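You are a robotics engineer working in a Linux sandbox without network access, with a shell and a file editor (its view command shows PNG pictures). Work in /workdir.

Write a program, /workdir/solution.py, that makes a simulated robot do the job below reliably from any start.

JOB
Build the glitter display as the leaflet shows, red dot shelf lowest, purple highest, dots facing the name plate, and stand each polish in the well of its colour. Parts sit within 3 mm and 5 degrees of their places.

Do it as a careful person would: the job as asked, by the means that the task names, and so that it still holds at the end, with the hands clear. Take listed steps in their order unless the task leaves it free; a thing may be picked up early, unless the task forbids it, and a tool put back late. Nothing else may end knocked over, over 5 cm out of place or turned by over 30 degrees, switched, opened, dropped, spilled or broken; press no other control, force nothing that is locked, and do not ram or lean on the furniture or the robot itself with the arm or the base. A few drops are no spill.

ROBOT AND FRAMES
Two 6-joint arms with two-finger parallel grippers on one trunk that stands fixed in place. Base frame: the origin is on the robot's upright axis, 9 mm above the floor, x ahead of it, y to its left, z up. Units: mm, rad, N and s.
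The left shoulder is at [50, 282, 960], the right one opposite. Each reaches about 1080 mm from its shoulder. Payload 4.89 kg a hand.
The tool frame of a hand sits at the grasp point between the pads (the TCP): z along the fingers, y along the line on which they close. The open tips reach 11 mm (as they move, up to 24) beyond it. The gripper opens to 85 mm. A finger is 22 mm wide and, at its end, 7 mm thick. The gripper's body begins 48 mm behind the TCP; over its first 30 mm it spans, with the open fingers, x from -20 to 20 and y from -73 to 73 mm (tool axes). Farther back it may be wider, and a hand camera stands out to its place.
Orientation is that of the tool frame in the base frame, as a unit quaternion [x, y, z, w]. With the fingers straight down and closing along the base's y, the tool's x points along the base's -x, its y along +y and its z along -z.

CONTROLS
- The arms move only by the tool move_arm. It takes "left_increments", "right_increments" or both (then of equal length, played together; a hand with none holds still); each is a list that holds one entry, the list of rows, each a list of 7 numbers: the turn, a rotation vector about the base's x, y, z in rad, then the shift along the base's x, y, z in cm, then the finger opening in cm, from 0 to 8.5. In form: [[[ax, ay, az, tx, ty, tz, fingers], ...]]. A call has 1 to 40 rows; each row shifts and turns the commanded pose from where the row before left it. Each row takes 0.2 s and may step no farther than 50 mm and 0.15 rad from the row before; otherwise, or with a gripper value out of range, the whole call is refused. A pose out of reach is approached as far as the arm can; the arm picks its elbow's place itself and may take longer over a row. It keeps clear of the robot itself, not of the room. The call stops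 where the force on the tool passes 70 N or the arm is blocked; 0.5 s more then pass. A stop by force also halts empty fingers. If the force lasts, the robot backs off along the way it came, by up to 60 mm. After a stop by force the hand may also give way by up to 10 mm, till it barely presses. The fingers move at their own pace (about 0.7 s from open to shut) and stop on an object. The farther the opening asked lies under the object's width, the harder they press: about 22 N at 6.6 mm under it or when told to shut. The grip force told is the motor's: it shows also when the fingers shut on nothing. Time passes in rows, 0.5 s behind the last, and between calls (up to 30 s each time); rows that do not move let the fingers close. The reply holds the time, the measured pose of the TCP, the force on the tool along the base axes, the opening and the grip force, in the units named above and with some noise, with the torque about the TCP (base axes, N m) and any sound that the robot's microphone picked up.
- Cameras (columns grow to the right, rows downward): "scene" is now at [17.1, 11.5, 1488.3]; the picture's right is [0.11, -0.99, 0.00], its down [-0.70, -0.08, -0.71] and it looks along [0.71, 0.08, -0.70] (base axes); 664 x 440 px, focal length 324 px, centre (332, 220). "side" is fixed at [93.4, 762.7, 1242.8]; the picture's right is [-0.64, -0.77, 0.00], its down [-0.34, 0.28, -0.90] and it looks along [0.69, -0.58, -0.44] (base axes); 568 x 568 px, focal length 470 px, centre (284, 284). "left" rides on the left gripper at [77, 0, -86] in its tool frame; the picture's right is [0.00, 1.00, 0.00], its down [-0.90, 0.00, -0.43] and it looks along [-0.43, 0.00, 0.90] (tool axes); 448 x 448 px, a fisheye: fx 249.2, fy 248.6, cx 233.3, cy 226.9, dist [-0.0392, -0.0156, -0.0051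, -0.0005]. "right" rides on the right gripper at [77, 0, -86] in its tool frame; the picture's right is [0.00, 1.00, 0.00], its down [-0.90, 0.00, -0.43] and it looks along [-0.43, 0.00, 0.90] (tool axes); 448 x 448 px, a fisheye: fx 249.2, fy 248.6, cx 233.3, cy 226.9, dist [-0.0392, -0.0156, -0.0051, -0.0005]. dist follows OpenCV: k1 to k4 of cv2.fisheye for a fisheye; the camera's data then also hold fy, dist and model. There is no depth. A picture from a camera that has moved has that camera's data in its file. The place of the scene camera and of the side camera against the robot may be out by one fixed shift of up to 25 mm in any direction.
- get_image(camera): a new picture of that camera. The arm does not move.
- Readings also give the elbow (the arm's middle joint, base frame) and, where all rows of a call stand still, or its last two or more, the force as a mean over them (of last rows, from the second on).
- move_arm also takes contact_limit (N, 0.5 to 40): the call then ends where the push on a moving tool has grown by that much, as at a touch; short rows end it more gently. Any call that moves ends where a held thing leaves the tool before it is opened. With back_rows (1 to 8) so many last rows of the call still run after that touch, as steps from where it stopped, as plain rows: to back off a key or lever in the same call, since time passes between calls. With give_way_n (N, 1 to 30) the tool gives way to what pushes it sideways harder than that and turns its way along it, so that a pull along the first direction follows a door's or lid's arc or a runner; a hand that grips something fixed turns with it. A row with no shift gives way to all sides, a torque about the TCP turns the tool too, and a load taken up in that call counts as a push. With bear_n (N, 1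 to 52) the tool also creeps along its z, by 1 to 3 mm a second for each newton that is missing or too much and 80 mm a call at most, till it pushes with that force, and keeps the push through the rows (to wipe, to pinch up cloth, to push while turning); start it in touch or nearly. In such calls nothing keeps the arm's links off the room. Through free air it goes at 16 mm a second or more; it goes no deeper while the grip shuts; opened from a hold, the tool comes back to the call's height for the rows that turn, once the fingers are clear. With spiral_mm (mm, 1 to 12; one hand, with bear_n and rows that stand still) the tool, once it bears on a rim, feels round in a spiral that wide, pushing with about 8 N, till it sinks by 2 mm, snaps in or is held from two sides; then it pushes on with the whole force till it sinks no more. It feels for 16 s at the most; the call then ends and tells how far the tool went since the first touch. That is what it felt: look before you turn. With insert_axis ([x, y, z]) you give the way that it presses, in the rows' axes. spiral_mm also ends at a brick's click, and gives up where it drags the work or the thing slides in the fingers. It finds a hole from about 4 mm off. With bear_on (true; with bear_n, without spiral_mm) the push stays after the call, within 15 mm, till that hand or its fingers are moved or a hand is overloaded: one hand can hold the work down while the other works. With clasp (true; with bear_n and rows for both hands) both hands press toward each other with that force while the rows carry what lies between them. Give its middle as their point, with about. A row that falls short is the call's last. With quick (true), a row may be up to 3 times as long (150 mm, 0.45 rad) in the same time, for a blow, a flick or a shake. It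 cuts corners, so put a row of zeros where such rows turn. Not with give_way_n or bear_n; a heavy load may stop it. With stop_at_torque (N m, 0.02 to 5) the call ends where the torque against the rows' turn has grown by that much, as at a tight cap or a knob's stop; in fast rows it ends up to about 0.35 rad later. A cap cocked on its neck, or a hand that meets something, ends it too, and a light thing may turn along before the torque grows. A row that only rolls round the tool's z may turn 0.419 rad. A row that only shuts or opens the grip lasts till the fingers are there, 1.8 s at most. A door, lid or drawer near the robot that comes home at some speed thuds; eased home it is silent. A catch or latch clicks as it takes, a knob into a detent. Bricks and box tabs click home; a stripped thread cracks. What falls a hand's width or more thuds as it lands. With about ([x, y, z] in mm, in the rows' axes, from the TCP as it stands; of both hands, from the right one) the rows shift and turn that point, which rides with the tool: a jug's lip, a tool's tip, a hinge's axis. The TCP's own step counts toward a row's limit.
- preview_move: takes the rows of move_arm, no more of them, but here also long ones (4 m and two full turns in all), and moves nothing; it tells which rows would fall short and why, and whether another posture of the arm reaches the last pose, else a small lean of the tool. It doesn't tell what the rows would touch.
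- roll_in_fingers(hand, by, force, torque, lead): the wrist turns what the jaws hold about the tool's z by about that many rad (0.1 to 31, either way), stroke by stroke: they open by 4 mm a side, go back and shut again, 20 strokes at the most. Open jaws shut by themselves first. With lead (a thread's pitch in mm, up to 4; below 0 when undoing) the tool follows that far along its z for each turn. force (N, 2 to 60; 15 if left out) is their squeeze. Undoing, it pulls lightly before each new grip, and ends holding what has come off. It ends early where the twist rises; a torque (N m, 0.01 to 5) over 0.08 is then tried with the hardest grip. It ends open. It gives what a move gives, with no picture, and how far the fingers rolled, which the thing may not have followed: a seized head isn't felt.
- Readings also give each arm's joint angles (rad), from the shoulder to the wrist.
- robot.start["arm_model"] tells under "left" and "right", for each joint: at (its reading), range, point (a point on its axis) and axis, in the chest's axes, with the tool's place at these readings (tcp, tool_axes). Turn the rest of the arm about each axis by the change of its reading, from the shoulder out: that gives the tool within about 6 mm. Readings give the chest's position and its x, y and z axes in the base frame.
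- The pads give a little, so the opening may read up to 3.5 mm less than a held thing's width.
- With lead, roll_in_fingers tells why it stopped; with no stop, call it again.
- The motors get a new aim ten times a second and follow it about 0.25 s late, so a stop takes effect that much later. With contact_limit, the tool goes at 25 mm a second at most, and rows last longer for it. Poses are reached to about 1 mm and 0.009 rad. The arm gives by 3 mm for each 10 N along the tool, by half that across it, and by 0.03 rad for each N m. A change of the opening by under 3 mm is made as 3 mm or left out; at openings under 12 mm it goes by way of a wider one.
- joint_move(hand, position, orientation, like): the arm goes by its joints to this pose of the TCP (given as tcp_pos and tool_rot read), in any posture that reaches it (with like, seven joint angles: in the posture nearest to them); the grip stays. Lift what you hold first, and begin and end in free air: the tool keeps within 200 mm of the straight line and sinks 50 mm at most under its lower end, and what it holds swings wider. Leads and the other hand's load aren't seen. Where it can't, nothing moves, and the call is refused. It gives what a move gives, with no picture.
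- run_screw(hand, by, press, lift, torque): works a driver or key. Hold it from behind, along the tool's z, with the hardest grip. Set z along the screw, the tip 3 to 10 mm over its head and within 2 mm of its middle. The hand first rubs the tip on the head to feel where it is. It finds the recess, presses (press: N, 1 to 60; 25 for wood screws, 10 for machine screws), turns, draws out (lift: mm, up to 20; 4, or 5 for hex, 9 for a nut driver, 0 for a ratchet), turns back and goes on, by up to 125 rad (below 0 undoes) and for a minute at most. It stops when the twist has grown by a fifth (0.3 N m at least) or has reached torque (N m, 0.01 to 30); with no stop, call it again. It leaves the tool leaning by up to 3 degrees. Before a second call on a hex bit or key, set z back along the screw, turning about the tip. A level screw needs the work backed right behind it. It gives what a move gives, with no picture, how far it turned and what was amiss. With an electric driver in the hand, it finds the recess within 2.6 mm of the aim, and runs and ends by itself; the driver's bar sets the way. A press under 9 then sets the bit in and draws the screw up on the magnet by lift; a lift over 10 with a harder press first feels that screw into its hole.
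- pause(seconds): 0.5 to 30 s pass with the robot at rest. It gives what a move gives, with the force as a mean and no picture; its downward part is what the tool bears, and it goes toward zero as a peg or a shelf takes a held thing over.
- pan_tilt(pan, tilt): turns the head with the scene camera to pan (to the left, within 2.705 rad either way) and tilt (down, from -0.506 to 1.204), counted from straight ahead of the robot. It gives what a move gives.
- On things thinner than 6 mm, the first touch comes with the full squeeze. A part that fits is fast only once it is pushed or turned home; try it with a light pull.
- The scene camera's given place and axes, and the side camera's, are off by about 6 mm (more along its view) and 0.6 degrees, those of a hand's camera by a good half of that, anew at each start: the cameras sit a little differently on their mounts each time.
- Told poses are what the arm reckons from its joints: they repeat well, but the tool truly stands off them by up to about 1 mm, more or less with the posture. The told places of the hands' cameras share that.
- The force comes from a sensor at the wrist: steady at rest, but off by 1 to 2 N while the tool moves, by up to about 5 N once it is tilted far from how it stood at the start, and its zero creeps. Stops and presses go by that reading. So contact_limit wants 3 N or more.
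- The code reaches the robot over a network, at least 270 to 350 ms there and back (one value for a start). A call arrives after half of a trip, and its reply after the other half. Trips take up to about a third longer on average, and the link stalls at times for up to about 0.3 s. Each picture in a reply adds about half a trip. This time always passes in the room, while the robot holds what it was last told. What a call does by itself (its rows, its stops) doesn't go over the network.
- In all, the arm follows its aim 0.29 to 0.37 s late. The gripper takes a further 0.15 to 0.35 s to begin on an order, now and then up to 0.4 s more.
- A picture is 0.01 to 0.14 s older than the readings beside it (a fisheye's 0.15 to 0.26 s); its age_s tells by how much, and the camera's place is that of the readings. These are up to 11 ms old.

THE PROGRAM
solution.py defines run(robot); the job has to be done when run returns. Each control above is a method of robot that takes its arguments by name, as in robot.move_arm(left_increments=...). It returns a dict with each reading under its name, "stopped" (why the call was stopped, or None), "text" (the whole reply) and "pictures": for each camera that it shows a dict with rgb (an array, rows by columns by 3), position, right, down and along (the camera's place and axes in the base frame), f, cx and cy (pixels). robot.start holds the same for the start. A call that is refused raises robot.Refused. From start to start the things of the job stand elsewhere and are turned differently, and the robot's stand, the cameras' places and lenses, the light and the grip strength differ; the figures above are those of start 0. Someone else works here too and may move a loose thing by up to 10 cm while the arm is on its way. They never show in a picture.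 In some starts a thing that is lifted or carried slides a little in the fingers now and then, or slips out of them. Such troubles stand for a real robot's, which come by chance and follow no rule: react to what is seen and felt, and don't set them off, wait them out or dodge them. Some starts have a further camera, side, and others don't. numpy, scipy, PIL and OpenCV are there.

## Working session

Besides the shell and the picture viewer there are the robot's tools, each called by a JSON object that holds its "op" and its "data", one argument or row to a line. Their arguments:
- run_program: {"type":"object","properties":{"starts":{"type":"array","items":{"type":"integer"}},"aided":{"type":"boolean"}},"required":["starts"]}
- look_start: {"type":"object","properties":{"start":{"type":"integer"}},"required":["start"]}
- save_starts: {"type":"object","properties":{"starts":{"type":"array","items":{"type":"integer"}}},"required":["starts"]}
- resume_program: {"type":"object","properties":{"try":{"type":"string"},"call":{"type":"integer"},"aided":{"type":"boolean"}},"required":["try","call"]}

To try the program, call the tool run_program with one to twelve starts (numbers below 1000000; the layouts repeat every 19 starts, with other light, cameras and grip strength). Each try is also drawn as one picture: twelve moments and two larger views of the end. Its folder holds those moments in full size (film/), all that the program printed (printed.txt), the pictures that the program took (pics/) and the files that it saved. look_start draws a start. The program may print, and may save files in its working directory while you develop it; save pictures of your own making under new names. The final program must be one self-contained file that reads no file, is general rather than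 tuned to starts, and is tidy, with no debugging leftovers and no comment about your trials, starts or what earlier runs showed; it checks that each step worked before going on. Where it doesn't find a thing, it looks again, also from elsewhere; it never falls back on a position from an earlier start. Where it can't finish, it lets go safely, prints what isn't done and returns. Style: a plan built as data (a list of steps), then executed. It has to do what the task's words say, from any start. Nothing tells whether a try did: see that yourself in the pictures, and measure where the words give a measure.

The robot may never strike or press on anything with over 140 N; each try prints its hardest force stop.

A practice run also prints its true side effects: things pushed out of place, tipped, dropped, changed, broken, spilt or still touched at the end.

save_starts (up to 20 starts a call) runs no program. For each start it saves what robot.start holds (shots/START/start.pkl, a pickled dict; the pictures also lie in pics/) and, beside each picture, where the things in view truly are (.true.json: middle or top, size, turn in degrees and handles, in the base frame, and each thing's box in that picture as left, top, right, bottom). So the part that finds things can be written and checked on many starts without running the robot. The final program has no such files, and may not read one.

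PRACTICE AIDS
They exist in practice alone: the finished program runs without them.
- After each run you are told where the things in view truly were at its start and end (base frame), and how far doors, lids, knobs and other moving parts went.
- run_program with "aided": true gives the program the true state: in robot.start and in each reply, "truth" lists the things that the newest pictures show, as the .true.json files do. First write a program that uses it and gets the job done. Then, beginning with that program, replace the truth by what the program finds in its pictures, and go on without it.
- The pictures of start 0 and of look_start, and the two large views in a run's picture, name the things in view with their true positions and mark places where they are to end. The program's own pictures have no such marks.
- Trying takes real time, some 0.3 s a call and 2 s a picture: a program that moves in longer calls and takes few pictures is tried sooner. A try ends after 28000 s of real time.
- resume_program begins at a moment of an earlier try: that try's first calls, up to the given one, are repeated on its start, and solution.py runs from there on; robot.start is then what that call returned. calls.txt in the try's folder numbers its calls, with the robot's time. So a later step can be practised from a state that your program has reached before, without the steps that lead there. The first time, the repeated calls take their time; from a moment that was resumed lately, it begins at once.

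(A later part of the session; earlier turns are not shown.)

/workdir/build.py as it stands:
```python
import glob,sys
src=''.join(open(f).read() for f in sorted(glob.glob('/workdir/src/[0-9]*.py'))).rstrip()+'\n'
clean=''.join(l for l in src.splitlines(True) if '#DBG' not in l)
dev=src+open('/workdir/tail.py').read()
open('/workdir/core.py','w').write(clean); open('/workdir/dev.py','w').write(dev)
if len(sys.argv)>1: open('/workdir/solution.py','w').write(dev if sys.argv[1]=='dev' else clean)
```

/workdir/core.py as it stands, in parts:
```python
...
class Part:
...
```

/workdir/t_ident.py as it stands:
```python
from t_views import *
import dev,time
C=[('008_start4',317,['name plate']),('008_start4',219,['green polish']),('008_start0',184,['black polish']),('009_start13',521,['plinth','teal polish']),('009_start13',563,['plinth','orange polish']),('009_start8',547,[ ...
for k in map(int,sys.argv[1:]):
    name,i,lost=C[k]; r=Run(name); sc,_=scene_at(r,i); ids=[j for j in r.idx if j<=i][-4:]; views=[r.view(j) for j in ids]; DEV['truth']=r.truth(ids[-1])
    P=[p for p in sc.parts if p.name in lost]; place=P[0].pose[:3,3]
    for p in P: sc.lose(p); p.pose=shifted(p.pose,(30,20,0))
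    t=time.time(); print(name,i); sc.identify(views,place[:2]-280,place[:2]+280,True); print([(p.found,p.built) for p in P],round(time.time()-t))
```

```bash
cd /workdir
python3 build.py dev
```

```text
(no output)
```

{"op": "run_program", "data": {
  "starts": [19,20,23,26,27,29,31,32,33,34,36,37],
  "aided": true
}}

```text
start 19: the program ran to its end; ended at 1868 s after 657 calls; force stops 0; side effects: none; picture: runs/010_start19/film.png
truly, at the start (base frame, mm): display plinth middle [855.0, 115.0, 744.0], turned -90.0 degrees; stepped cheek middle [926.0, -88.0, 778.0], turned -97.0 degrees; stepped cheek middle [918.0, -143.0, 778.0], turned -86.0 degrees; name plate middle [673.0, 200.0, 748.0], turned 124.0 degrees; ruby red glitter nail polish middle [1018.0, -206.0, 759.0], turned 0.0 degrees; frost silver glitter nail polish middle [820.0, -200.0, 759.0], turned 138.0 degrees; deep navy glitter nail polish middle [816.0, -323.0, 759.0], turned -52.0 degrees; red dot shelf middle [921.0, 379.0, 741.0], turned -178.0 degrees; old gold glitter nail polish middle [753.0, -325.0, 759.0], turned -86.0 degrees; fern green glitter nail polish middle [773.0, -83.0, 759.0], turned 140.0 degrees; rose pink glitter nail polish middle [1041.0, 29.0, 759.0], turned -2.0 degrees; coal black glitter nail polish middle [648.0, -376.0, 759.0], turned -31.0 degrees; gold dot shelf middle [844.0, 298.0, 741.0], turned -1.0 degrees; grape purple glitter nail polish middle [1066.0, -288.0, 759.0], turned -56.0 degrees; blaze orange glitter nail polish middle [939.0, -270.0, 759.0], turned 73.0 degrees; lagoon teal glitter nail polish middle [665.0, -244.0, 759.0], turned -19.0 degrees
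truly, at the end (base frame, mm): display plinth middle [851.0, 114.0, 744.0], turned -90.0 degrees; stepped cheek middle [866.0, 228.0, 792.0], turned -90.0 degrees; stepped cheek middle [866.0, 0.0, 792.0], turned -90.0 degrees; name plate middle [769.0, 113.0, 762.0], turned 90.0 degrees; ruby red glitter nail polish middle [816.0, 167.0, 801.0], turned 15.0 degrees; frost silver glitter nail polish middle [817.0, 114.0, 801.0], turned 169.0 degrees; deep navy glitter nail polish middle [816.0, 60.0, 801.0], turned -21.0 degrees; red dot shelf middle [817.0, 114.0, 777.0], turned -90.0 degrees; old gold glitter nail polish middle [866.0, 194.0, 829.0], turned -41.0 degrees; fern green glitter nail polish middle [865.0, 141.0, 829.0], turned 155.0 degrees; rose pink glitter nail polish middle [1026.0, 142.0, 749.0], turned -12.0 degrees; coal black glitter nail polish middle [866.0, 32.0, 829.0], turned -2.0 degrees; gold dot shelf middle [866.0, 114.0, 805.0], turned -90.0 degrees; grape purple glitter nail polish middle [917.0, 168.0, 857.0], turned -41.0 degrees; blaze orange glitter nail polish middle [916.0, 112.0, 857.0], turned 102.0 degrees; lagoon teal glitter nail polish middle [916.0, 60.0, 857.0], turned 11.0 degrees

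start 20: the program ran to its end; ended at 2172 s after 747 calls; force stops 0; side effects: none; picture: runs/010_start20/film.png
truly, at the start (base frame, mm): display plinth middle [889.0, 143.0, 756.0], turned 91.0 degrees; stepped cheek middle [865.0, -30.0, 791.0], turned -86.0 degrees; stepped cheek middle [872.0, -81.0, 791.0], turned -93.0 degrees; name plate middle [658.0, 221.0, 760.0], turned -106.0 degrees; ruby red glitter nail polish middle [731.0, 34.0, 772.0], turned 32.0 degrees; frost silver glitter nail polish middle [1002.0, -132.0, 772.0], turned 27.0 degrees; deep navy glitter nail polish middle [708.0, 114.0, 772.0], turned -140.0 degrees; red dot shelf middle [733.0, 440.0, 753.0], turned 3.0 degrees; old gold glitter nail polish middle [1014.0, -213.0, 772.0], turned -88.0 degrees; fern green glitter nail polish middle [661.0, -44.0, 772.0], turned 130.0 degrees; rose pink glitter nail polish middle [746.0, -139.0, 772.0], turned -164.0 degrees; coal black glitter nail polish middle [1004.0, -286.0, 772.0], turned 133.0 degrees; gold dot shelf middle [767.0, 332.0, 753.0], turned -4.0 degrees; grape purple glitter nail polish middle [665.0, -195.0, 772.0], turned 44.0 degrees; blaze orange glitter nail polish middle [801.0, -303.0, 772.0], turned 132.0 degrees; lagoon teal glitter nail polish middle [830.0, -182.0, 772.0], turned -19.0 degrees
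truly, at the end (base frame, mm): display plinth middle [885.0, 142.0, 756.0], turned 91.0 degrees; stepped cheek middle [867.0, 256.0, 805.0], turned 91.0 degrees; stepped cheek middle [873.0, 28.0, 805.0], turned 92.0 degrees; name plate middle [968.0, 145.0, 774.0], turned -89.0 degrees; ruby red glitter nail polish middle [923.0, 89.0, 814.0], turned -132.0 degrees; frost silver glitter nail polish middle [921.0, 143.0, 814.0], turned -107.0 degrees; deep navy glitter nail polish middle [919.0, 197.0, 814.0], turned 71.0 degrees; red dot shelf middle [920.0, 143.0, 789.0], turned 92.0 degrees; old gold glitter nail polish middle [873.0, 62.0, 842.0], turned -117.0 degrees; fern green glitter nail polish middle [871.0, 115.0, 842.0], turned 147.0 degrees; rose pink glitter nail polish middle [870.0, 168.0, 842.0], turned -147.0 degrees; coal black glitter nail polish middle [870.0, 223.0, 842.0], turned 165.0 degrees; gold dot shelf middle [870.0, 142.0, 817.0], turned 91.0 degrees; grape purple glitter nail polish middle [822.0, 87.0, 870.0], turned 60.0 degrees; blaze orange glitter nail polish middle [821.0, 140.0, 870.0], turned 163.0 degrees; lagoon teal glitter nail polish middle [819.0, 193.0, 870.0], turned -2.0 degrees

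start 23: the program ran to its end; ended at 1581 s after 562 calls; force stops 0; side effects: none; picture: runs/010_start23/film.png
truly, at the start (base frame, mm): display plinth middle [881.0, 50.0, 751.0], turned 171.0 degrees; stepped cheek middle [900.0, -123.0, 786.0], turned -117.0 degrees; stepped cheek middle [913.0, -194.0, 786.0], turned -100.0 degrees; name plate middle [701.0, 75.0, 755.0], turned -95.0 degrees; ruby red glitter nail polish middle [676.0, -110.0, 767.0], turned -27.0 degrees; frost silver glitter nail polish middle [788.0, -257.0, 767.0], turned -60.0 degrees; deep navy glitter nail polish middle [679.0, -356.0, 767.0], turned -61.0 degrees; red dot shelf middle [874.0, 322.0, 748.0], turned -6.0 degrees; old gold glitter nail polish middle [922.0, -453.0, 767.0], turned 34.0 degrees; fern green glitter nail polish middle [733.0, -122.0, 767.0], turned 174.0 degrees; rose pink glitter nail polish middle [646.0, -235.0, 767.0], turned -160.0 degrees; coal black glitter nail polish middle [725.0, -201.0, 767.0], turned 2.0 degrees; gold dot shelf middle [941.0, 221.0, 748.0], turned 4.0 degrees; grape purple glitter nail polish middle [854.0, -305.0, 767.0], turned -47.0 degrees; blaze orange glitter nail polish middle [917.0, -326.0, 767.0], turned -47.0 degrees; lagoon teal glitter nail polish middle [1036.0, -400.0, 767.0], turned -104.0 degrees
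truly, at the end (base frame, mm): display plinth middle [881.0, 53.0, 751.0], turned 170.0 degrees; stepped cheek middle [990.0, 18.0, 800.0], turned 170.0 degrees; stepped cheek middle [766.0, 58.0, 800.0], turned 170.0 degrees; name plate middle [896.0, 133.0, 769.0], turned -10.0 degrees; ruby red glitter nail polish middle [939.0, 78.0, 809.0], turned -52.0 degrees; frost silver glitter nail polish middle [887.0, 86.0, 809.0], turned -84.0 degrees; deep navy glitter nail polish middle [833.0, 97.0, 809.0], turned -176.0 degrees; red dot shelf middle [886.0, 87.0, 784.0], turned 170.0 degrees; old gold glitter nail polish middle [957.0, 25.0, 837.0], turned 97.0 degrees; fern green glitter nail polish middle [904.0, 33.0, 837.0], turned 149.0 degrees; rose pink glitter nail polish middle [850.0, 43.0, 837.0], turned 175.0 degrees; coal black glitter nail polish middle [799.0, 51.0, 837.0], turned 22.0 degrees; gold dot shelf middle [878.0, 38.0, 812.0], turned 170.0 degrees; grape purple glitter nail polish middle [921.0, -21.0, 865.0], turned -27.0 degrees; blaze orange glitter nail polish middle [869.0, -10.0, 865.0], turned -27.0 degrees; lagoon teal glitter nail polish middle [815.0, -2.0, 865.0], turned -84.0 degrees

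start 26: the program ran to its end; ended at 1914 s after 623 calls; force stops 0; side effects: none; picture: runs/010_start26/film.png
truly, at the start (base frame, mm): display plinth middle [802.0, 205.0, 758.0], turned -82.0 degrees; stepped cheek middle [889.0, 22.0, 792.0], turned -78.0 degrees; stepped cheek middle [850.0, -82.0, 792.0], turned -75.0 degrees; name plate middle [627.0, 148.0, 762.0], turned 84.0 degrees; ruby red glitter nail polish middle [923.0, -180.0, 774.0], turned -12.0 degrees; frost silver glitter nail polish middle [741.0, -135.0, 774.0], turned -94.0 degrees; deep navy glitter nail polish middle [721.0, -250.0, 774.0], turned -51.0 degrees; red dot shelf middle [710.0, 481.0, 755.0], turned 10.0 degrees; old gold glitter nail polish middle [1043.0, -116.0, 774.0], turned 33.0 degrees; fern green glitter nail polish middle [925.0, -298.0, 774.0], turned 83.0 degrees; rose pink glitter nail polish middle [1007.0, -31.0, 774.0], turned -76.0 degrees; coal black glitter nail polish middle [733.0, -70.0, 774.0], turned -177.0 degrees; gold dot shelf middle [837.0, 420.0, 755.0], turned -175.0 degrees; grape purple glitter nail polish middle [756.0, 6.0, 774.0], turned 41.0 degrees; blaze orange glitter nail polish middle [674.0, -138.0, 774.0], turned 156.0 degrees; lagoon teal glitter nail polish middle [812.0, -238.0, 774.0], turned -32.0 degrees
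truly, at the end (base frame, mm): display plinth middle [802.0, 205.0, 758.0], turned -82.0 degrees; stepped cheek middle [802.0, 320.0, 806.0], turned -82.0 degrees; stepped cheek middle [833.0, 94.0, 806.0], turned -82.0 degrees; name plate middle [721.0, 193.0, 776.0], turned 98.0 degrees; ruby red glitter nail polish middle [760.0, 253.0, 816.0], turned 26.0 degrees; frost silver glitter nail polish middle [769.0, 200.0, 816.0], turned -70.0 degrees; deep navy glitter nail polish middle [775.0, 147.0, 816.0], turned -27.0 degrees; red dot shelf middle [768.0, 200.0, 791.0], turned -82.0 degrees; old gold glitter nail polish middle [806.0, 287.0, 844.0], turned 57.0 degrees; fern green glitter nail polish middle [813.0, 233.0, 844.0], turned 121.0 degrees; rose pink glitter nail polish middle [822.0, 180.0, 844.0], turned -69.0 degrees; coal black glitter nail polish middle [828.0, 128.0, 844.0], turned -153.0 degrees; gold dot shelf middle [817.0, 207.0, 819.0], turned -82.0 degrees; grape purple glitter nail polish middle [859.0, 267.0, 872.0], turned 49.0 degrees; blaze orange glitter nail polish middle [867.0, 213.0, 872.0], turned 179.0 degrees; lagoon teal glitter nail polish middle [875.0, 161.0, 872.0], turned 6.0 degrees

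start 27: the program ran to its end; ended at 1857 s after 612 calls; force stops 0; side effects: none; picture: runs/010_start27/film.png
truly, at the start (base frame, mm): display plinth middle [903.0, 158.0, 757.0], turned -84.0 degrees; stepped cheek middle [900.0, -26.0, 792.0], turned -88.0 degrees; stepped cheek middle [879.0, -73.0, 792.0], turned -84.0 degrees; name plate middle [721.0, 258.0, 761.0], turned 71.0 degrees; ruby red glitter nail polish middle [687.0, -237.0, 773.0], turned 147.0 degrees; frost silver glitter nail polish middle [719.0, -173.0, 773.0], turned -49.0 degrees; deep navy glitter nail polish middle [1045.0, -297.0, 773.0], turned -108.0 degrees; red dot shelf middle [876.0, 440.0, 754.0], turned -1.0 degrees; old gold glitter nail polish middle [1067.0, -83.0, 773.0], turned -11.0 degrees; fern green glitter nail polish middle [717.0, 107.0, 773.0], turned -159.0 degrees; rose pink glitter nail polish middle [784.0, -172.0, 773.0], turned 6.0 degrees; coal black glitter nail polish middle [801.0, -241.0, 773.0], turned -143.0 degrees; gold dot shelf middle [888.0, 368.0, 754.0], turned -2.0 degrees; grape purple glitter nail polish middle [867.0, -201.0, 773.0], turned -11.0 degrees; blaze orange glitter nail polish middle [710.0, -23.0, 773.0], turned -18.0 degrees; lagoon teal glitter nail polish middle [931.0, -237.0, 773.0], turned -165.0 degrees
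truly, at the end (base frame, mm): display plinth middle [903.0, 158.0, 757.0], turned -84.0 degrees; stepped cheek middle [930.0, 46.0, 806.0], turned -84.0 degrees; stepped cheek middle [905.0, 273.0, 806.0], turned -84.0 degrees; name plate middle [822.0, 149.0, 775.0], turned -84.0 degrees; ruby red glitter nail polish middle [862.0, 208.0, 815.0], turned -176.0 degrees; frost silver glitter nail polish middle [869.0, 153.0, 815.0], turned -27.0 degrees; deep navy glitter nail polish middle [874.0, 101.0, 815.0], turned -87.0 degrees; red dot shelf middle [867.0, 154.0, 790.0], turned -84.0 degrees; old gold glitter nail polish middle [910.0, 240.0, 843.0], turned -4.0 degrees; fern green glitter nail polish middle [914.0, 186.0, 843.0], turned -152.0 degrees; rose pink glitter nail polish middle [921.0, 132.0, 843.0], turned 28.0 degrees; coal black glitter nail polish middle [926.0, 80.0, 843.0], turned -122.0 degrees; gold dot shelf middle [917.0, 160.0, 818.0], turned -84.0 degrees; grape purple glitter nail polish middle [961.0, 219.0, 871.0], turned 11.0 degrees; blaze orange glitter nail polish middle [967.0, 165.0, 871.0], turned 3.0 degrees; lagoon teal glitter nail polish middle [972.0, 113.0, 871.0], turned 142.0 degrees

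start 29: the program ran to its end; ended at 1720 s after 566 calls; force stops 0; side effects: none; picture: runs/010_start29/film.png
truly, at the start (base frame, mm): display plinth middle [888.0, 4.0, 742.0], turned 178.0 degrees; stepped cheek middle [895.0, -133.0, 777.0], turned -91.0 degrees; stepped cheek middle [887.0, -174.0, 777.0], turned -92.0 degrees; name plate middle [693.0, 239.0, 746.0], turned -59.0 degrees; ruby red glitter nail polish middle [1070.0, -249.0, 758.0], turned 38.0 degrees; frost silver glitter nail polish middle [860.0, -242.0, 758.0], turned -110.0 degrees; deep navy glitter nail polish middle [757.0, -150.0, 758.0], turned 123.0 degrees; red dot shelf middle [885.0, 319.0, 739.0], turned 2.0 degrees; old gold glitter nail polish middle [945.0, -250.0, 758.0], turned -29.0 degrees; fern green glitter nail polish middle [838.0, -313.0, 758.0], turned 159.0 degrees; rose pink glitter nail polish middle [656.0, -57.0, 758.0], turned 85.0 degrees; coal black glitter nail polish middle [1026.0, -146.0, 758.0], turned 179.0 degrees; gold dot shelf middle [881.0, 231.0, 739.0], turned -7.0 degrees; grape purple glitter nail polish middle [668.0, -121.0, 758.0], turned -106.0 degrees; blaze orange glitter nail polish middle [692.0, -311.0, 758.0], turned 49.0 degrees; lagoon teal glitter nail polish middle [674.0, -217.0, 758.0], turned 146.0 degrees
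truly, at the end (base frame, mm): display plinth middle [889.0, 5.0, 742.0], turned 178.0 degrees; stepped cheek middle [775.0, -5.0, 791.0], turned 178.0 degrees; stepped cheek middle [1002.0, -14.0, 791.0], turned 178.0 degrees; name plate middle [892.0, 87.0, 760.0], turned -2.0 degrees; ruby red glitter nail polish middle [944.0, 37.0, 800.0], turned 5.0 degrees; frost silver glitter nail polish middle [891.0, 41.0, 800.0], turned -97.0 degrees; deep navy glitter nail polish middle [837.0, 42.0, 800.0], turned 90.0 degrees; red dot shelf middle [891.0, 40.0, 775.0], turned 177.0 degrees; old gold glitter nail polish middle [969.0, -13.0, 828.0], turned 29.0 degrees; fern green glitter nail polish middle [916.0, -11.0, 828.0], turned 171.0 degrees; rose pink glitter nail polish middle [861.0, -8.0, 828.0], turned 68.0 degrees; coal black glitter nail polish middle [808.0, -6.0, 828.0], turned 162.0 degrees; gold dot shelf middle [889.0, -9.0, 803.0], turned 178.0 degrees; grape purple glitter nail polish middle [940.0, -61.0, 856.0], turned -109.0 degrees; blaze orange glitter nail polish middle [886.0, -59.0, 856.0], turned 61.0 degrees; lagoon teal glitter nail polish middle [833.0, -57.0, 856.0], turned 158.0 degrees

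start 31: the program did not end by itself; ended at 60 s after 30 calls; force stops 0; side effects: none; picture: runs/010_start31/film.png
truly, at the start (base frame, mm): display plinth middle [858.0, -23.0, 745.0], turned -4.0 degrees; stepped cheek middle [906.0, -195.0, 779.0], turned -83.0 degrees; stepped cheek middle [849.0, -297.0, 779.0], turned -114.0 degrees; name plate middle [653.0, -129.0, 749.0], turned -95.0 degrees; ruby red glitter nail polish middle [862.0, -404.0, 761.0], turned 173.0 degrees; frost silver glitter nail polish middle [696.0, -328.0, 761.0], turned -50.0 degrees; deep navy glitter nail polish middle [1027.0, -298.0, 761.0], turned -100.0 degrees; red dot shelf middle [834.0, 256.0, 742.0], turned -4.0 degrees; old gold glitter nail polish middle [762.0, -503.0, 761.0], turned 108.0 degrees; fern green glitter nail polish middle [666.0, 74.0, 761.0], turned 77.0 degrees; rose pink glitter nail polish middle [704.0, -435.0, 761.0], turned -128.0 degrees; coal black glitter nail polish middle [761.0, -192.0, 761.0], turned 171.0 degrees; gold dot shelf middle [793.0, 156.0, 742.0], turned -15.0 degrees; grape purple glitter nail polish middle [894.0, -517.0, 761.0], turned -138.0 degrees; blaze orange glitter nail polish middle [800.0, -418.0, 761.0], turned 5.0 degrees; lagoon teal glitter nail polish middle [981.0, -423.0, 761.0], turned -156.0 degrees
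truly, at the end (base frame, mm): display plinth middle [858.0, -23.0, 745.0], turned -4.0 degrees; stepped cheek middle [906.0, -195.0, 779.0], turned -83.0 degrees; stepped cheek middle [849.0, -297.0, 779.0], turned -114.0 degrees; name plate middle [653.0, -129.0, 749.0], turned -95.0 degrees; ruby red glitter nail polish middle [862.0, -404.0, 761.0], turned 173.0 degrees; frost silver glitter nail polish middle [696.0, -328.0, 761.0], turned -50.0 degrees; deep navy glitter nail polish middle [1027.0, -298.0, 761.0], turned -100.0 degrees; red dot shelf middle [834.0, 256.0, 742.0], turned -4.0 degrees; old gold glitter nail polish middle [762.0, -503.0, 761.0], turned 108.0 degrees; fern green glitter nail polish middle [666.0, 74.0, 761.0], turned 77.0 degrees; rose pink glitter nail polish middle [704.0, -435.0, 761.0], turned -128.0 degrees; coal black glitter nail polish middle [761.0, -192.0, 761.0], turned 171.0 degrees; gold dot shelf middle [793.0, 156.0, 742.0], turned -15.0 degrees; grape purple glitter nail polish middle [894.0, -517.0, 761.0], turned -138.0 degrees; blaze orange glitter nail polish middle [800.0, -418.0, 761.0], turned 5.0 degrees; lagoon teal glitter nail polish middle [981.0, -423.0, 761.0], turned -156.0 degrees

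start 32: the program ran to its end; ended at 1681 s after 568 calls; force stops 0; side effects: none; picture: runs/010_start32/film.png
truly, at the start (base frame, mm): display plinth middle [868.0, -105.0, 760.0], turned -87.0 degrees; stepped cheek middle [923.0, -293.0, 795.0], turned -93.0 degrees; stepped cheek middle [886.0, -330.0, 795.0], turned -89.0 degrees; name plate middle [692.0, -444.0, 764.0], turned -91.0 degrees; ruby red glitter nail polish middle [706.0, -160.0, 776.0], turned 16.0 degrees; frost silver glitter nail polish middle [728.0, -296.0, 776.0], turned -85.0 degrees; deep navy glitter nail polish middle [849.0, -423.0, 776.0], turned -14.0 degrees; red dot shelf middle [836.0, 188.0, 757.0], turned 1.0 degrees; old gold glitter nail polish middle [737.0, -564.0, 776.0], turned 130.0 degrees; fern green glitter nail polish middle [685.0, -237.0, 776.0], turned 64.0 degrees; rose pink glitter nail polish middle [948.0, -534.0, 776.0], turned -108.0 degrees; coal black glitter nail polish middle [1030.0, -541.0, 776.0], turned 152.0 degrees; gold dot shelf middle [796.0, 113.0, 757.0], turned 175.0 degrees; grape purple glitter nail polish middle [839.0, -574.0, 776.0], turned 29.0 degrees; blaze orange glitter nail polish middle [1048.0, -351.0, 776.0], turned 73.0 degrees; lagoon teal glitter nail polish middle [1116.0, -381.0, 776.0], turned 13.0 degrees
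truly, at the end (base frame, mm): display plinth middle [866.0, -107.0, 760.0], turned -87.0 degrees; stepped cheek middle [887.0, -219.0, 809.0], turned -87.0 degrees; stepped cheek middle [875.0, 8.0, 809.0], turned -87.0 degrees; name plate middle [784.0, -111.0, 778.0], turned 93.0 degrees; ruby red glitter nail polish middle [829.0, -55.0, 818.0], turned 19.0 degrees; frost silver glitter nail polish middle [832.0, -108.0, 818.0], turned -66.0 degrees; deep navy glitter nail polish middle [835.0, -162.0, 818.0], turned 4.0 degrees; red dot shelf middle [832.0, -108.0, 793.0], turned -87.0 degrees; old gold glitter nail polish middle [876.0, -24.0, 846.0], turned 179.0 degrees; fern green glitter nail polish middle [879.0, -79.0, 846.0], turned 81.0 degrees; rose pink glitter nail polish middle [882.0, -132.0, 846.0], turned -90.0 degrees; coal black glitter nail polish middle [886.0, -185.0, 846.0], turned 171.0 degrees; gold dot shelf middle [881.0, -106.0, 821.0], turned -87.0 degrees; grape purple glitter nail polish middle [928.0, -48.0, 874.0], turned 62.0 degrees; blaze orange glitter nail polish middle [932.0, -102.0, 874.0], turned 91.0 degrees; lagoon teal glitter nail polish middle [934.0, -157.0, 874.0], turned 16.0 degrees

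start 33: the program ran to its end; ended at 1353 s after 484 calls; force stops 0; side effects: none; picture: runs/010_start33/film.png
truly, at the start (base frame, mm): display plinth middle [800.0, 63.0, 757.0], turned -82.0 degrees; stepped cheek middle [851.0, -103.0, 792.0], turned -87.0 degrees; stepped cheek middle [896.0, -141.0, 792.0], turned -81.0 degrees; name plate middle [684.0, -164.0, 761.0], turned -3.0 degrees; ruby red glitter nail polish middle [1065.0, -293.0, 773.0], turned 76.0 degrees; frost silver glitter nail polish middle [994.0, -300.0, 773.0], turned 11.0 degrees; deep navy glitter nail polish middle [931.0, -228.0, 773.0], turned -114.0 degrees; red dot shelf middle [753.0, 352.0, 754.0], turned -4.0 degrees; old gold glitter nail polish middle [981.0, -81.0, 773.0], turned 101.0 degrees; fern green glitter nail polish middle [672.0, -369.0, 773.0], turned -111.0 degrees; rose pink glitter nail polish middle [1081.0, -170.0, 773.0], turned 5.0 degrees; coal black glitter nail polish middle [792.0, -251.0, 773.0], turned -146.0 degrees; gold dot shelf middle [808.0, 262.0, 754.0], turned 1.0 degrees; grape purple glitter nail polish middle [629.0, 65.0, 773.0], turned -106.0 degrees; blaze orange glitter nail polish middle [702.0, -258.0, 773.0], turned 81.0 degrees; lagoon teal glitter nail polish middle [837.0, -393.0, 773.0], turned -172.0 degrees
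truly, at the end (base frame, mm): display plinth middle [799.0, 60.0, 757.0], turned -82.0 degrees; stepped cheek middle [797.0, 175.0, 806.0], turned -82.0 degrees; stepped cheek middle [830.0, -51.0, 806.0], turned -82.0 degrees; name plate middle [718.0, 48.0, 775.0], turned 98.0 degrees; ruby red glitter nail polish middle [758.0, 108.0, 815.0], turned 99.0 degrees; frost silver glitter nail polish middle [766.0, 55.0, 815.0], turned 33.0 degrees; deep navy glitter nail polish middle [773.0, 2.0, 815.0], turned -91.0 degrees; red dot shelf middle [765.0, 55.0, 790.0], turned -82.0 degrees; old gold glitter nail polish middle [802.0, 141.0, 843.0], turned 109.0 degrees; fern green glitter nail polish middle [809.0, 90.0, 843.0], turned -72.0 degrees; rose pink glitter nail polish middle [818.0, 35.0, 843.0], turned 28.0 degrees; coal black glitter nail polish middle [825.0, -18.0, 843.0], turned -123.0 degrees; gold dot shelf middle [813.0, 62.0, 818.0], turned -82.0 degrees; grape purple glitter nail polish middle [856.0, 122.0, 871.0], turned -98.0 degrees; blaze orange glitter nail polish middle [863.0, 69.0, 871.0], turned 105.0 degrees; lagoon teal glitter nail polish middle [870.0, 16.0, 871.0], turned -133.0 degrees

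start 34: the program ran to its end; ended at 1378 s after 486 calls; force stops 0; side effects: none; picture: runs/010_start34/film.png
truly, at the start (base frame, mm): display plinth middle [871.0, 168.0, 761.0], turned -161.0 degrees; stepped cheek middle [870.0, -8.0, 795.0], turned -76.0 degrees; stepped cheek middle [868.0, -79.0, 795.0], turned -93.0 degrees; name plate middle [642.0, 200.0, 765.0], turned 56.0 degrees; ruby red glitter nail polish middle [661.0, 102.0, 776.0], turned 45.0 degrees; frost silver glitter nail polish middle [671.0, -127.0, 776.0], turned -83.0 degrees; deep navy glitter nail polish middle [754.0, -343.0, 776.0], turned -116.0 degrees; red dot shelf middle [780.0, 466.0, 758.0], turned -175.0 degrees; old gold glitter nail polish middle [873.0, -199.0, 776.0], turned 157.0 degrees; fern green glitter nail polish middle [751.0, -32.0, 776.0], turned -175.0 degrees; rose pink glitter nail polish middle [743.0, -124.0, 776.0], turned 129.0 degrees; coal black glitter nail polish middle [649.0, -193.0, 776.0], turned -152.0 degrees; gold dot shelf middle [758.0, 361.0, 758.0], turned 12.0 degrees; grape purple glitter nail polish middle [973.0, -193.0, 776.0], turned -84.0 degrees; blaze orange glitter nail polish middle [805.0, -258.0, 776.0], turned -91.0 degrees; lagoon teal glitter nail polish middle [683.0, -36.0, 776.0], turned 36.0 degrees
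truly, at the end (base frame, mm): display plinth middle [871.0, 168.0, 761.0], turned -161.0 degrees; stepped cheek middle [984.0, 190.0, 809.0], turned -161.0 degrees; stepped cheek middle [768.0, 117.0, 809.0], turned -161.0 degrees; name plate middle [845.0, 245.0, 779.0], turned 19.0 degrees; ruby red glitter nail polish middle [911.0, 217.0, 818.0], turned 21.0 degrees; frost silver glitter nail polish middle [860.0, 200.0, 818.0], turned -94.0 degrees; deep navy glitter nail polish middle [810.0, 184.0, 818.0], turned -127.0 degrees; red dot shelf middle [860.0, 200.0, 794.0], turned -161.0 degrees; old gold glitter nail polish middle [953.0, 179.0, 846.0], turned 131.0 degrees; fern green glitter nail polish middle [902.0, 163.0, 846.0], turned 174.0 degrees; rose pink glitter nail polish middle [850.0, 145.0, 846.0], turned 118.0 degrees; coal black glitter nail polish middle [800.0, 128.0, 846.0], turned -133.0 degrees; gold dot shelf middle [876.0, 154.0, 822.0], turned -161.0 degrees; grape purple glitter nail polish middle [943.0, 123.0, 874.0], turned -35.0 degrees; blaze orange glitter nail polish middle [892.0, 106.0, 874.0], turned -57.0 degrees; lagoon teal glitter nail polish middle [841.0, 89.0, 874.0], turned 55.0 degrees

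start 36: the program ran to its end; ended at 2045 s after 658 calls; force stops 0; side effects: none; picture: runs/010_start36/film.png
truly, at the start (base frame, mm): display plinth middle [855.0, 73.0, 752.0], turned -173.0 degrees; stepped cheek middle [825.0, -114.0, 786.0], turned -71.0 degrees; stepped cheek middle [914.0, -187.0, 786.0], turned -93.0 degrees; name plate middle [669.0, -17.0, 756.0], turned -91.0 degrees; ruby red glitter nail polish middle [1092.0, -288.0, 768.0], turned -156.0 degrees; frost silver glitter nail polish middle [661.0, -167.0, 768.0], turned -143.0 degrees; deep navy glitter nail polish middle [1051.0, -211.0, 768.0], turned -99.0 degrees; red dot shelf middle [803.0, 355.0, 749.0], turned -10.0 degrees; old gold glitter nail polish middle [725.0, -281.0, 768.0], turned 36.0 degrees; fern green glitter nail polish middle [762.0, -203.0, 768.0], turned 143.0 degrees; rose pink glitter nail polish middle [755.0, -366.0, 768.0], turned -73.0 degrees; coal black glitter nail polish middle [953.0, -347.0, 768.0], turned -102.0 degrees; gold dot shelf middle [881.0, 262.0, 749.0], turned 1.0 degrees; grape purple glitter nail polish middle [643.0, -290.0, 768.0], turned 129.0 degrees; blaze orange glitter nail polish middle [993.0, -109.0, 768.0], turned 69.0 degrees; lagoon teal glitter nail polish middle [858.0, -316.0, 768.0], turned -134.0 degrees
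truly, at the end (base frame, mm): display plinth middle [804.0, 48.0, 752.0], turned -177.0 degrees; stepped cheek middle [685.0, 5.0, 808.0], turned -178.0 degrees; stepped cheek middle [910.0, 39.0, 801.0], turned -177.0 degrees; name plate middle [799.0, 130.0, 770.0], turned 3.0 degrees; ruby red glitter nail polish middle [850.0, 81.0, 814.0], turned -163.0 degrees; frost silver glitter nail polish middle [798.0, 73.0, 815.0], turned -133.0 degrees; deep navy glitter nail polish middle [738.0, 105.0, 779.0], turned 92.0 degrees; red dot shelf middle [798.0, 72.0, 790.0], turned -171.0 degrees; old gold glitter nail polish middle [877.0, 36.0, 842.0], turned 71.0 degrees; fern green glitter nail polish middle [837.0, 20.0, 842.0], turned 177.0 degrees; rose pink glitter nail polish middle [786.0, 26.0, 844.0], turned -50.0 degrees; coal black glitter nail polish middle [725.0, 6.0, 842.0], turned -112.0 degrees; gold dot shelf middle [796.0, 22.0, 819.0], turned -172.0 degrees; grape purple glitter nail polish middle [840.0, -38.0, 849.0], turned 175.0 degrees; blaze orange glitter nail polish middle [746.0, -68.0, 801.0], turned -11.0 degrees; lagoon teal glitter nail polish middle [717.0, -54.0, 781.0], turned 166.0 degrees

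start 37: the program ran to its end; ended at 1622 s after 574 calls; force stops 0; side effects: none; picture: runs/010_start37/film.png
truly, at the start (base frame, mm): display plinth middle [878.0, 184.0, 745.0], turned 171.0 degrees; stepped cheek middle [891.0, -86.0, 779.0], turned -119.0 degrees; stepped cheek middle [862.0, -165.0, 779.0], turned -89.0 degrees; name plate middle [687.0, 187.0, 749.0], turned 110.0 degrees; ruby red glitter nail polish middle [870.0, -354.0, 761.0], turned -102.0 degrees; frost silver glitter nail polish middle [581.0, -233.0, 761.0], turned 39.0 degrees; deep navy glitter nail polish middle [696.0, -68.0, 761.0], turned 108.0 degrees; red dot shelf middle [918.0, 372.0, 742.0], turned 5.0 degrees; old gold glitter nail polish middle [931.0, -227.0, 761.0], turned -174.0 degrees; fern green glitter nail polish middle [728.0, -145.0, 761.0], turned 99.0 degrees; rose pink glitter nail polish middle [659.0, -330.0, 761.0], turned 83.0 degrees; coal black glitter nail polish middle [641.0, -226.0, 761.0], turned -7.0 degrees; gold dot shelf middle [617.0, 124.0, 742.0], turned 88.0 degrees; grape purple glitter nail polish middle [627.0, -133.0, 761.0], turned -11.0 degrees; blaze orange glitter nail polish middle [855.0, -264.0, 761.0], turned -23.0 degrees; lagoon teal glitter nail polish middle [705.0, -244.0, 761.0], turned 180.0 degrees
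truly, at the end (base frame, mm): display plinth middle [878.0, 184.0, 745.0], turned 171.0 degrees; stepped cheek middle [988.0, 152.0, 793.0], turned 171.0 degrees; stepped cheek middle [763.0, 187.0, 793.0], turned 171.0 degrees; name plate middle [891.0, 265.0, 763.0], turned 171.0 degrees; ruby red glitter nail polish middle [936.0, 210.0, 803.0], turned -110.0 degrees; frost silver glitter nail polish middle [884.0, 217.0, 803.0], turned 137.0 degrees; deep navy glitter nail polish middle [830.0, 226.0, 803.0], turned -171.0 degrees; red dot shelf middle [883.0, 218.0, 778.0], turned 171.0 degrees; old gold glitter nail polish middle [954.0, 157.0, 831.0], turned 177.0 degrees; fern green glitter nail polish middle [903.0, 166.0, 831.0], turned 60.0 degrees; rose pink glitter nail polish middle [850.0, 174.0, 831.0], turned 74.0 degrees; coal black glitter nail polish middle [796.0, 182.0, 831.0], turned 30.0 degrees; gold dot shelf middle [875.0, 170.0, 806.0], turned 171.0 degrees; grape purple glitter nail polish middle [920.0, 112.0, 859.0], turned 10.0 degrees; blaze orange glitter nail polish middle [869.0, 120.0, 859.0], turned 13.0 degrees; lagoon teal glitter nail polish middle [814.0, 129.0, 859.0], turned -144.0 degrees
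```

```bash
cd /workdir; cat > ev.sh <<'E'
for d in /workdir/runs/$1_start*; do echo "== ${d##*/}"; grep -v -E "^[0-9]+ (cmp|last|grip|hand|insert|spiral|seated|cocked|MOVE|ident) " $d/notes.txt | cut -c1-${3:-150} | sed 's/Trying to seat the //' | head -${2:-14}; done
E
bash ev.sh 010; cat runs/010_start31/printed.txt | tail -5; tail -3 runs/010_start31/calls.txt; ls runs/010_start31
```

```text
== 010_start19
Trying to clear the way: it slipped out of the fingers
51 refound pink polish True False
75 LOST pink polish seen 1.00 e 0.65 p 0.14 d[0.8 0.7 -0.0][-0.0 0.0 0.6] T[-0.4 -0.9 0.9] tilt93
right cheek: something has been moved
83 refound pink polish True False
87 LOST pink polish seen 1.00 e 0.67 p 0.22 d[-0.0 -1.0 -0.0][-0.0 0.0 0.3] T[-0.8 -1.2 0.9] tilt93
right cheek: something has been moved
95 refound pink polish True False
99 LOST pink polish seen 0.81 e 0.70 p 0.17 d[0.8 -0.9 -0.0][-0.0 0.0 0.6] T[0.1 -1.2 0.9] tilt93
right cheek: something has been moved
107 refound pink polish True False
111 LOST pink polish seen 1.00 e 0.67 p 0.19 d[0.7 -1.1 -0.0][-0.0 0.0 0.5] T[-0.3 -1.3 0.9] tilt93
right cheek: something has been moved
119 refound pink polish True False
== 010_start20
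red dot shelf: the fingers met something on their way down
red dot shelf: the red dot shelf is not where it was
105 refound red dot shelf True False
gold dot shelf: the plinth is not where it was
146 refound plinth True False
gold dot shelf: the plinth is not where it was
169 refound plinth True False
gold dot shelf: the plinth is not where it was
192 refound plinth True False
gold dot shelf: the plinth is not where it was
215 refound plinth True False
gold dot shelf: the plinth is not where it was
238 refound plinth True False
gold dot shelf: the plinth is not where it was
== 010_start23
150 SLID purple dot shelf 9.8
gold polish: it would not go into its seat
297 refound gold polish True False
gold polish: it slipped out of the fingers
318 refound gold polish True False
401 SLID name plate 10.4
418 UNSEATED left cheek 0.00 0.89 0.66
418 UNSEATED right cheek 0.00 0.69 0.64
426 refound left cheek False False
left cheek: the left cheek is not to be seen
489 refound left cheek False False
left cheek: the left cheek is not to be seen
553 refound left cheek False False
right cheek: no way was found to take it to its seat
== 010_start26
335 UNSEATED left cheek 0.00 0.86 0.70
335 UNSEATED right cheek 0.00 0.76 0.60
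343 refound left cheek False False
351 refound right cheek False False
left cheek: the left cheek is not to be seen
415 refound left cheek False False
423 refound right cheek False False
left cheek: the left cheek is not to be seen
487 refound left cheek False False
495 refound right cheek False False
right cheek: the right cheek is not to be seen
559 refound left cheek False False
567 refound right cheek False False
right cheek: the right cheek is not to be seen
== 010_start27
332 UNSEATED left cheek 0.00 0.92 0.67
332 UNSEATED right cheek 0.00 0.84 0.62
340 refound left cheek False False
348 refound right cheek False False
left cheek: the left cheek is not to be seen
412 refound left cheek False False
420 refound right cheek False False
left cheek: the left cheek is not to be seen
484 refound left cheek False False
492 refound right cheek False False
right cheek: the right cheek is not to be seen
555 refound right cheek False False
right cheek: the right cheek is not to be seen
Not done: seat the left cheek; seat the right cheek
== 010_start29
338 UNSEATED left cheek 0.00 0.84 0.82
338 UNSEATED right cheek 0.00 0.97 0.70
346 refound left cheek False False
354 refound right cheek False False
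left cheek: the left cheek is not where it was
421 refound left cheek False False
429 refound right cheek False False
left cheek: the left cheek is not to be seen
493 refound left cheek False False
left cheek: the left cheek is not to be seen
557 refound left cheek False False
right cheek: no way was found to take it to its seat
565 refound left cheek False False
right cheek: no way was found to take it to its seat
== 010_start31
== 010_start32
351 UNSEATED left cheek 0.00 0.67 0.63
351 UNSEATED right cheek 0.00 0.74 0.55
359 refound left cheek False False
367 refound right cheek False False
left cheek: the left cheek is not to be seen
431 refound left cheek True False
439 refound right cheek False False
left cheek: no way was found to take it to its seat
447 refound right cheek False False
right cheek: the right cheek is not to be seen
511 refound right cheek False False
right cheek: the right cheek is not to be seen
Not done: seat the left cheek; seat the right cheek
== 010_start33
331 UNSEATED left cheek 0.00 0.68 0.49
331 UNSEATED right cheek 0.00 0.65 0.42
340 refound left cheek True False
348 refound right cheek False False
left cheek: no way was found to take it to its seat
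356 refound right cheek False False
left cheek: no way was found to take it to its seat
364 refound right cheek False False
right cheek: the right cheek is not to be seen
427 refound right cheek False False
right cheek: the right cheek is not to be seen
Not done: seat the left cheek; seat the right cheek
== 010_start34
334 UNSEATED left cheek 0.00 0.68 0.57
334 UNSEATED right cheek 0.00 0.69 0.60
342 refound left cheek False False
350 refound right cheek False False
left cheek: no way was found to take it to its seat
358 refound right cheek False False
left cheek: no way was found to take it to its seat
366 refound right cheek False False
right cheek: the right cheek is not to be seen
430 refound right cheek False False
right cheek: the right cheek is not to be seen
Not done: seat the left cheek; seat the right cheek
== 010_start36
340 UNSEATED left cheek 0.00 0.95 0.62
340 UNSEATED right cheek 0.00 0.52 0.67
348 refound left cheek True False
356 refound right cheek False False
left cheek: it slipped out of the fingers
377 refound left cheek False False
385 refound right cheek False False
left cheek: the left cheek is not to be seen
449 refound left cheek False False
457 refound right cheek False False
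left cheek: the left cheek is not to be seen
521 refound left cheek False False
529 refound right cheek False False
right cheek: the right cheek is not to be seen
== 010_start37
gold dot shelf: the fingers met something on their way down
gold dot shelf: the gold dot shelf is not where it was
141 refound gold dot shelf True False
405 SLID name plate 5.4
422 UNSEATED left cheek 0.00 0.81 0.69
422 UNSEATED right cheek 0.00 0.82 0.61
430 refound left cheek False False
438 refound right cheek False False
left cheek: no way was found to take it to its seat
446 refound right cheek False False
left cheek: no way was found to take it to its seat
454 refound right cheek False False
right cheek: the right cheek is not to be seen
518 refound right cheek False False
28 55.3 s get_image
29 59.1 s move_arm
30 59.5 s get_image
calls.txt
film
film.png
pics
printed.txt
solution.pygrep: /workdir/runs/010_start31/notes.txt: No such file or directory
```

```bash
cd /workdir && cat runs/010_start31/printed.txt; ls -la --time-style=full-iso runs/010_start31 runs/010_start33 | cut -c20-; free -m; cat /sys/fs/cgroup/memory.max /sys/fs/cgroup/memory.peak /sys/fs/cgroup/memory.events /sys/fs/cgroup/cpu.stat 2>&1 | head -20; nproc
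```

```text
 agent    4096 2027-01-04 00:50:36.796681716 +0000 .
 agent    4096 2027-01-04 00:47:44.268675410 +0000 ..
 agent     570 1970-01-01 00:00:00.000000000 +0000 calls.txt
 agent    4096 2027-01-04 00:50:36.692681712 +0000 film
 agent 1389399 1970-01-01 00:00:00.000000000 +0000 film.png
 agent    4096 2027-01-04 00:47:43.564491454 +0000 pics
 agent       0 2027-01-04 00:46:47.656673341 +0000 printed.txt
 agent   80364 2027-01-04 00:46:47.273115669 +0000 solution.py



 agent    4096 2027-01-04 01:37:07.144783701 +0000 .
 agent    4096 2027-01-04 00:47:44.268675410 +0000 ..
 agent   10310 1970-01-01 00:00:00.000000000 +0000 calls.txt
 agent    4096 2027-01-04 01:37:06.276783669 +0000 film
 agent 1386649 1970-01-01 00:00:00.000000000 +0000 film.png
 agent 2151162 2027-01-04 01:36:34.952782525 +0000 log.pkl
 agent   19523 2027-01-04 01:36:34.812782519 +0000 notes.txt
 agent   20480 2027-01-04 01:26:06.085445953 +0000 pics
 agent       0 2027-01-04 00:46:47.722776782 +0000 printed.txt
 agent   80364 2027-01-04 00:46:47.377224183 +0000 solution.py
               total        used        free      shared  buff/cache   available
Mem:            3984         350        3540          13         320        3634
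Swap:              0           0           0
cat: /sys/fs/cgroup/memory.max: No such file or directory
cat: /sys/fs/cgroup/memory.peak: No such file or directory
cat: /sys/fs/cgroup/memory.events: No such file or directory
cat: /sys/fs/cgroup/cpu.stat: No such file or directory
2
```

```bash
cd /workdir && grep -n -E "gold dot shelf|plinth" runs/010_start20/notes.txt | sed -n 10,26p | cut -c1-170; bash ev.sh 010 100 | sed -n '/start19/,/start23/p' | tail -n +15 | cut -c1-120 | awk '!/refound/' | uniq -c | head -60
```

```text
55:123 MOVE gold dot shelf left lean 0 roll 0.1>-1.8 at [-0.0 -0.0 13.5] cost 2.0 final True goal [871.8 140.5 809.4]
56:127 cmp gold dot shelf seen 1.00 e 0.87 p 1.00 d[0.6 0.1 0.0][-0.0 0.0 0.0] T[-0.5 0.3 0.4] y0.4
57:127 last gold dot shelf seen 1.00 e 0.91 p 1.00 d[-0.0 0.1 -0.4][0.0 0.0 -0.0] T[-0.5 0.3 0.0] y0.4
58:130 grip gold dot shelf 48.0
59:131 hand gold dot shelf seen 0.79 e 0.85 p 0.95 d[0.1 -0.2 0.1][0.0 -0.3 -0.0] T[-0.9 -0.0 0.4] y0.4
60:133 hand gold dot shelf seen 0.79 e 0.82 p 0.99 d[0.1 0.0 -0.1][0.1 -0.3 -0.0] T[0.0 -0.7 0.1] y-0.2
61:133 cmp plinth seen 0.40 e 0.71 p 0.10 d[-0.4 -0.0 -0.0][0.0 0.0 0.1] T[-0.3 -1.2 0.4] y0.4
62:Trying to seat the gold dot shelf: the plinth is not where it was
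63:146 ident plinth seen 1.00 e 0.76 p 1.00 d[0.0 0.0 0.0][0.0 -0.0 91.3] T[-1.2 -0.3 0.4] y0.3
64:146 ident gold dot shelf seen 0.89 e 0.86 p 0.98 d[0.0 0.0 0.0][0.0 0.0 -3.9] T[-1.1 0.5 0.4] y0.1
65:146 refound plinth True False
66:146 MOVE gold dot shelf left lean 0 roll 0.1>-1.8 at [-30.0 0.0 13.5] cost 2.8 final True goal [870.5 141.4 809.4]
67:150 cmp gold dot shelf seen 1.00 e 0.90 p 1.00 d[0.3 -0.1 0.0][-0.0 0.0 0.2] T[-0.7 0.5 0.4] y0.3
68:150 last gold dot shelf seen 1.00 e 0.92 p 1.00 d[-0.0 0.0 -0.5][0.0 0.0 -0.0] T[-0.8 0.5 -0.1] y0.3
69:153 grip gold dot shelf 48.0
70:154 hand gold dot shelf seen 0.74 e 0.88 p 0.90 d[-0.2 -0.2 -0.1][-0.0 -0.5 -0.1] T[-0.7 0.5 0.7] y0.2
71:156 hand gold dot shelf seen 0.74 e 0.77 p 0.98 d[0.1 0.0 0.3][0.1 -0.4 -0.2] T[0.4 -0.6 0.2] y0.2
      1 138 UNSEATED right cheek 0.63 0.62 0.69
      1 173 SLID right cheek 4.0
      1 210 SLID gold dot shelf 12.8
      1 purple dot shelf: it slipped out of the fingers
      2 pink polish: no way was found to take it to its seat
      1 449 UNSEATED left cheek 0.00 0.83 0.67
      1 449 UNSEATED right cheek 0.00 0.84 0.55
      1 left cheek: the left cheek is not to be seen
      1 left cheek: no way was found to take it to its seat
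      1 right cheek: the right cheek is not to be seen
      1 Not done: seat the left cheek; seat the right cheek; seat the pink polish
      1 == 010_start20
      1 red dot shelf: the fingers met something on their way down
      1 red dot shelf: the red dot shelf is not where it was
      6 gold dot shelf: the plinth is not where it was
      1 531 UNSEATED left cheek 0.00 0.40 0.62
      1 531 UNSEATED right cheek 0.00 0.84 0.69
      1 left cheek: the left cheek is not to be seen
      1 left cheek: no way was found to take it to its seat
      2 right cheek: the right cheek is not to be seen
      1 Not done: seat the left cheek; seat the right cheek
      1 == 010_start23grep: /workdir/runs/010_start31/notes.txt: No such file or directory
```

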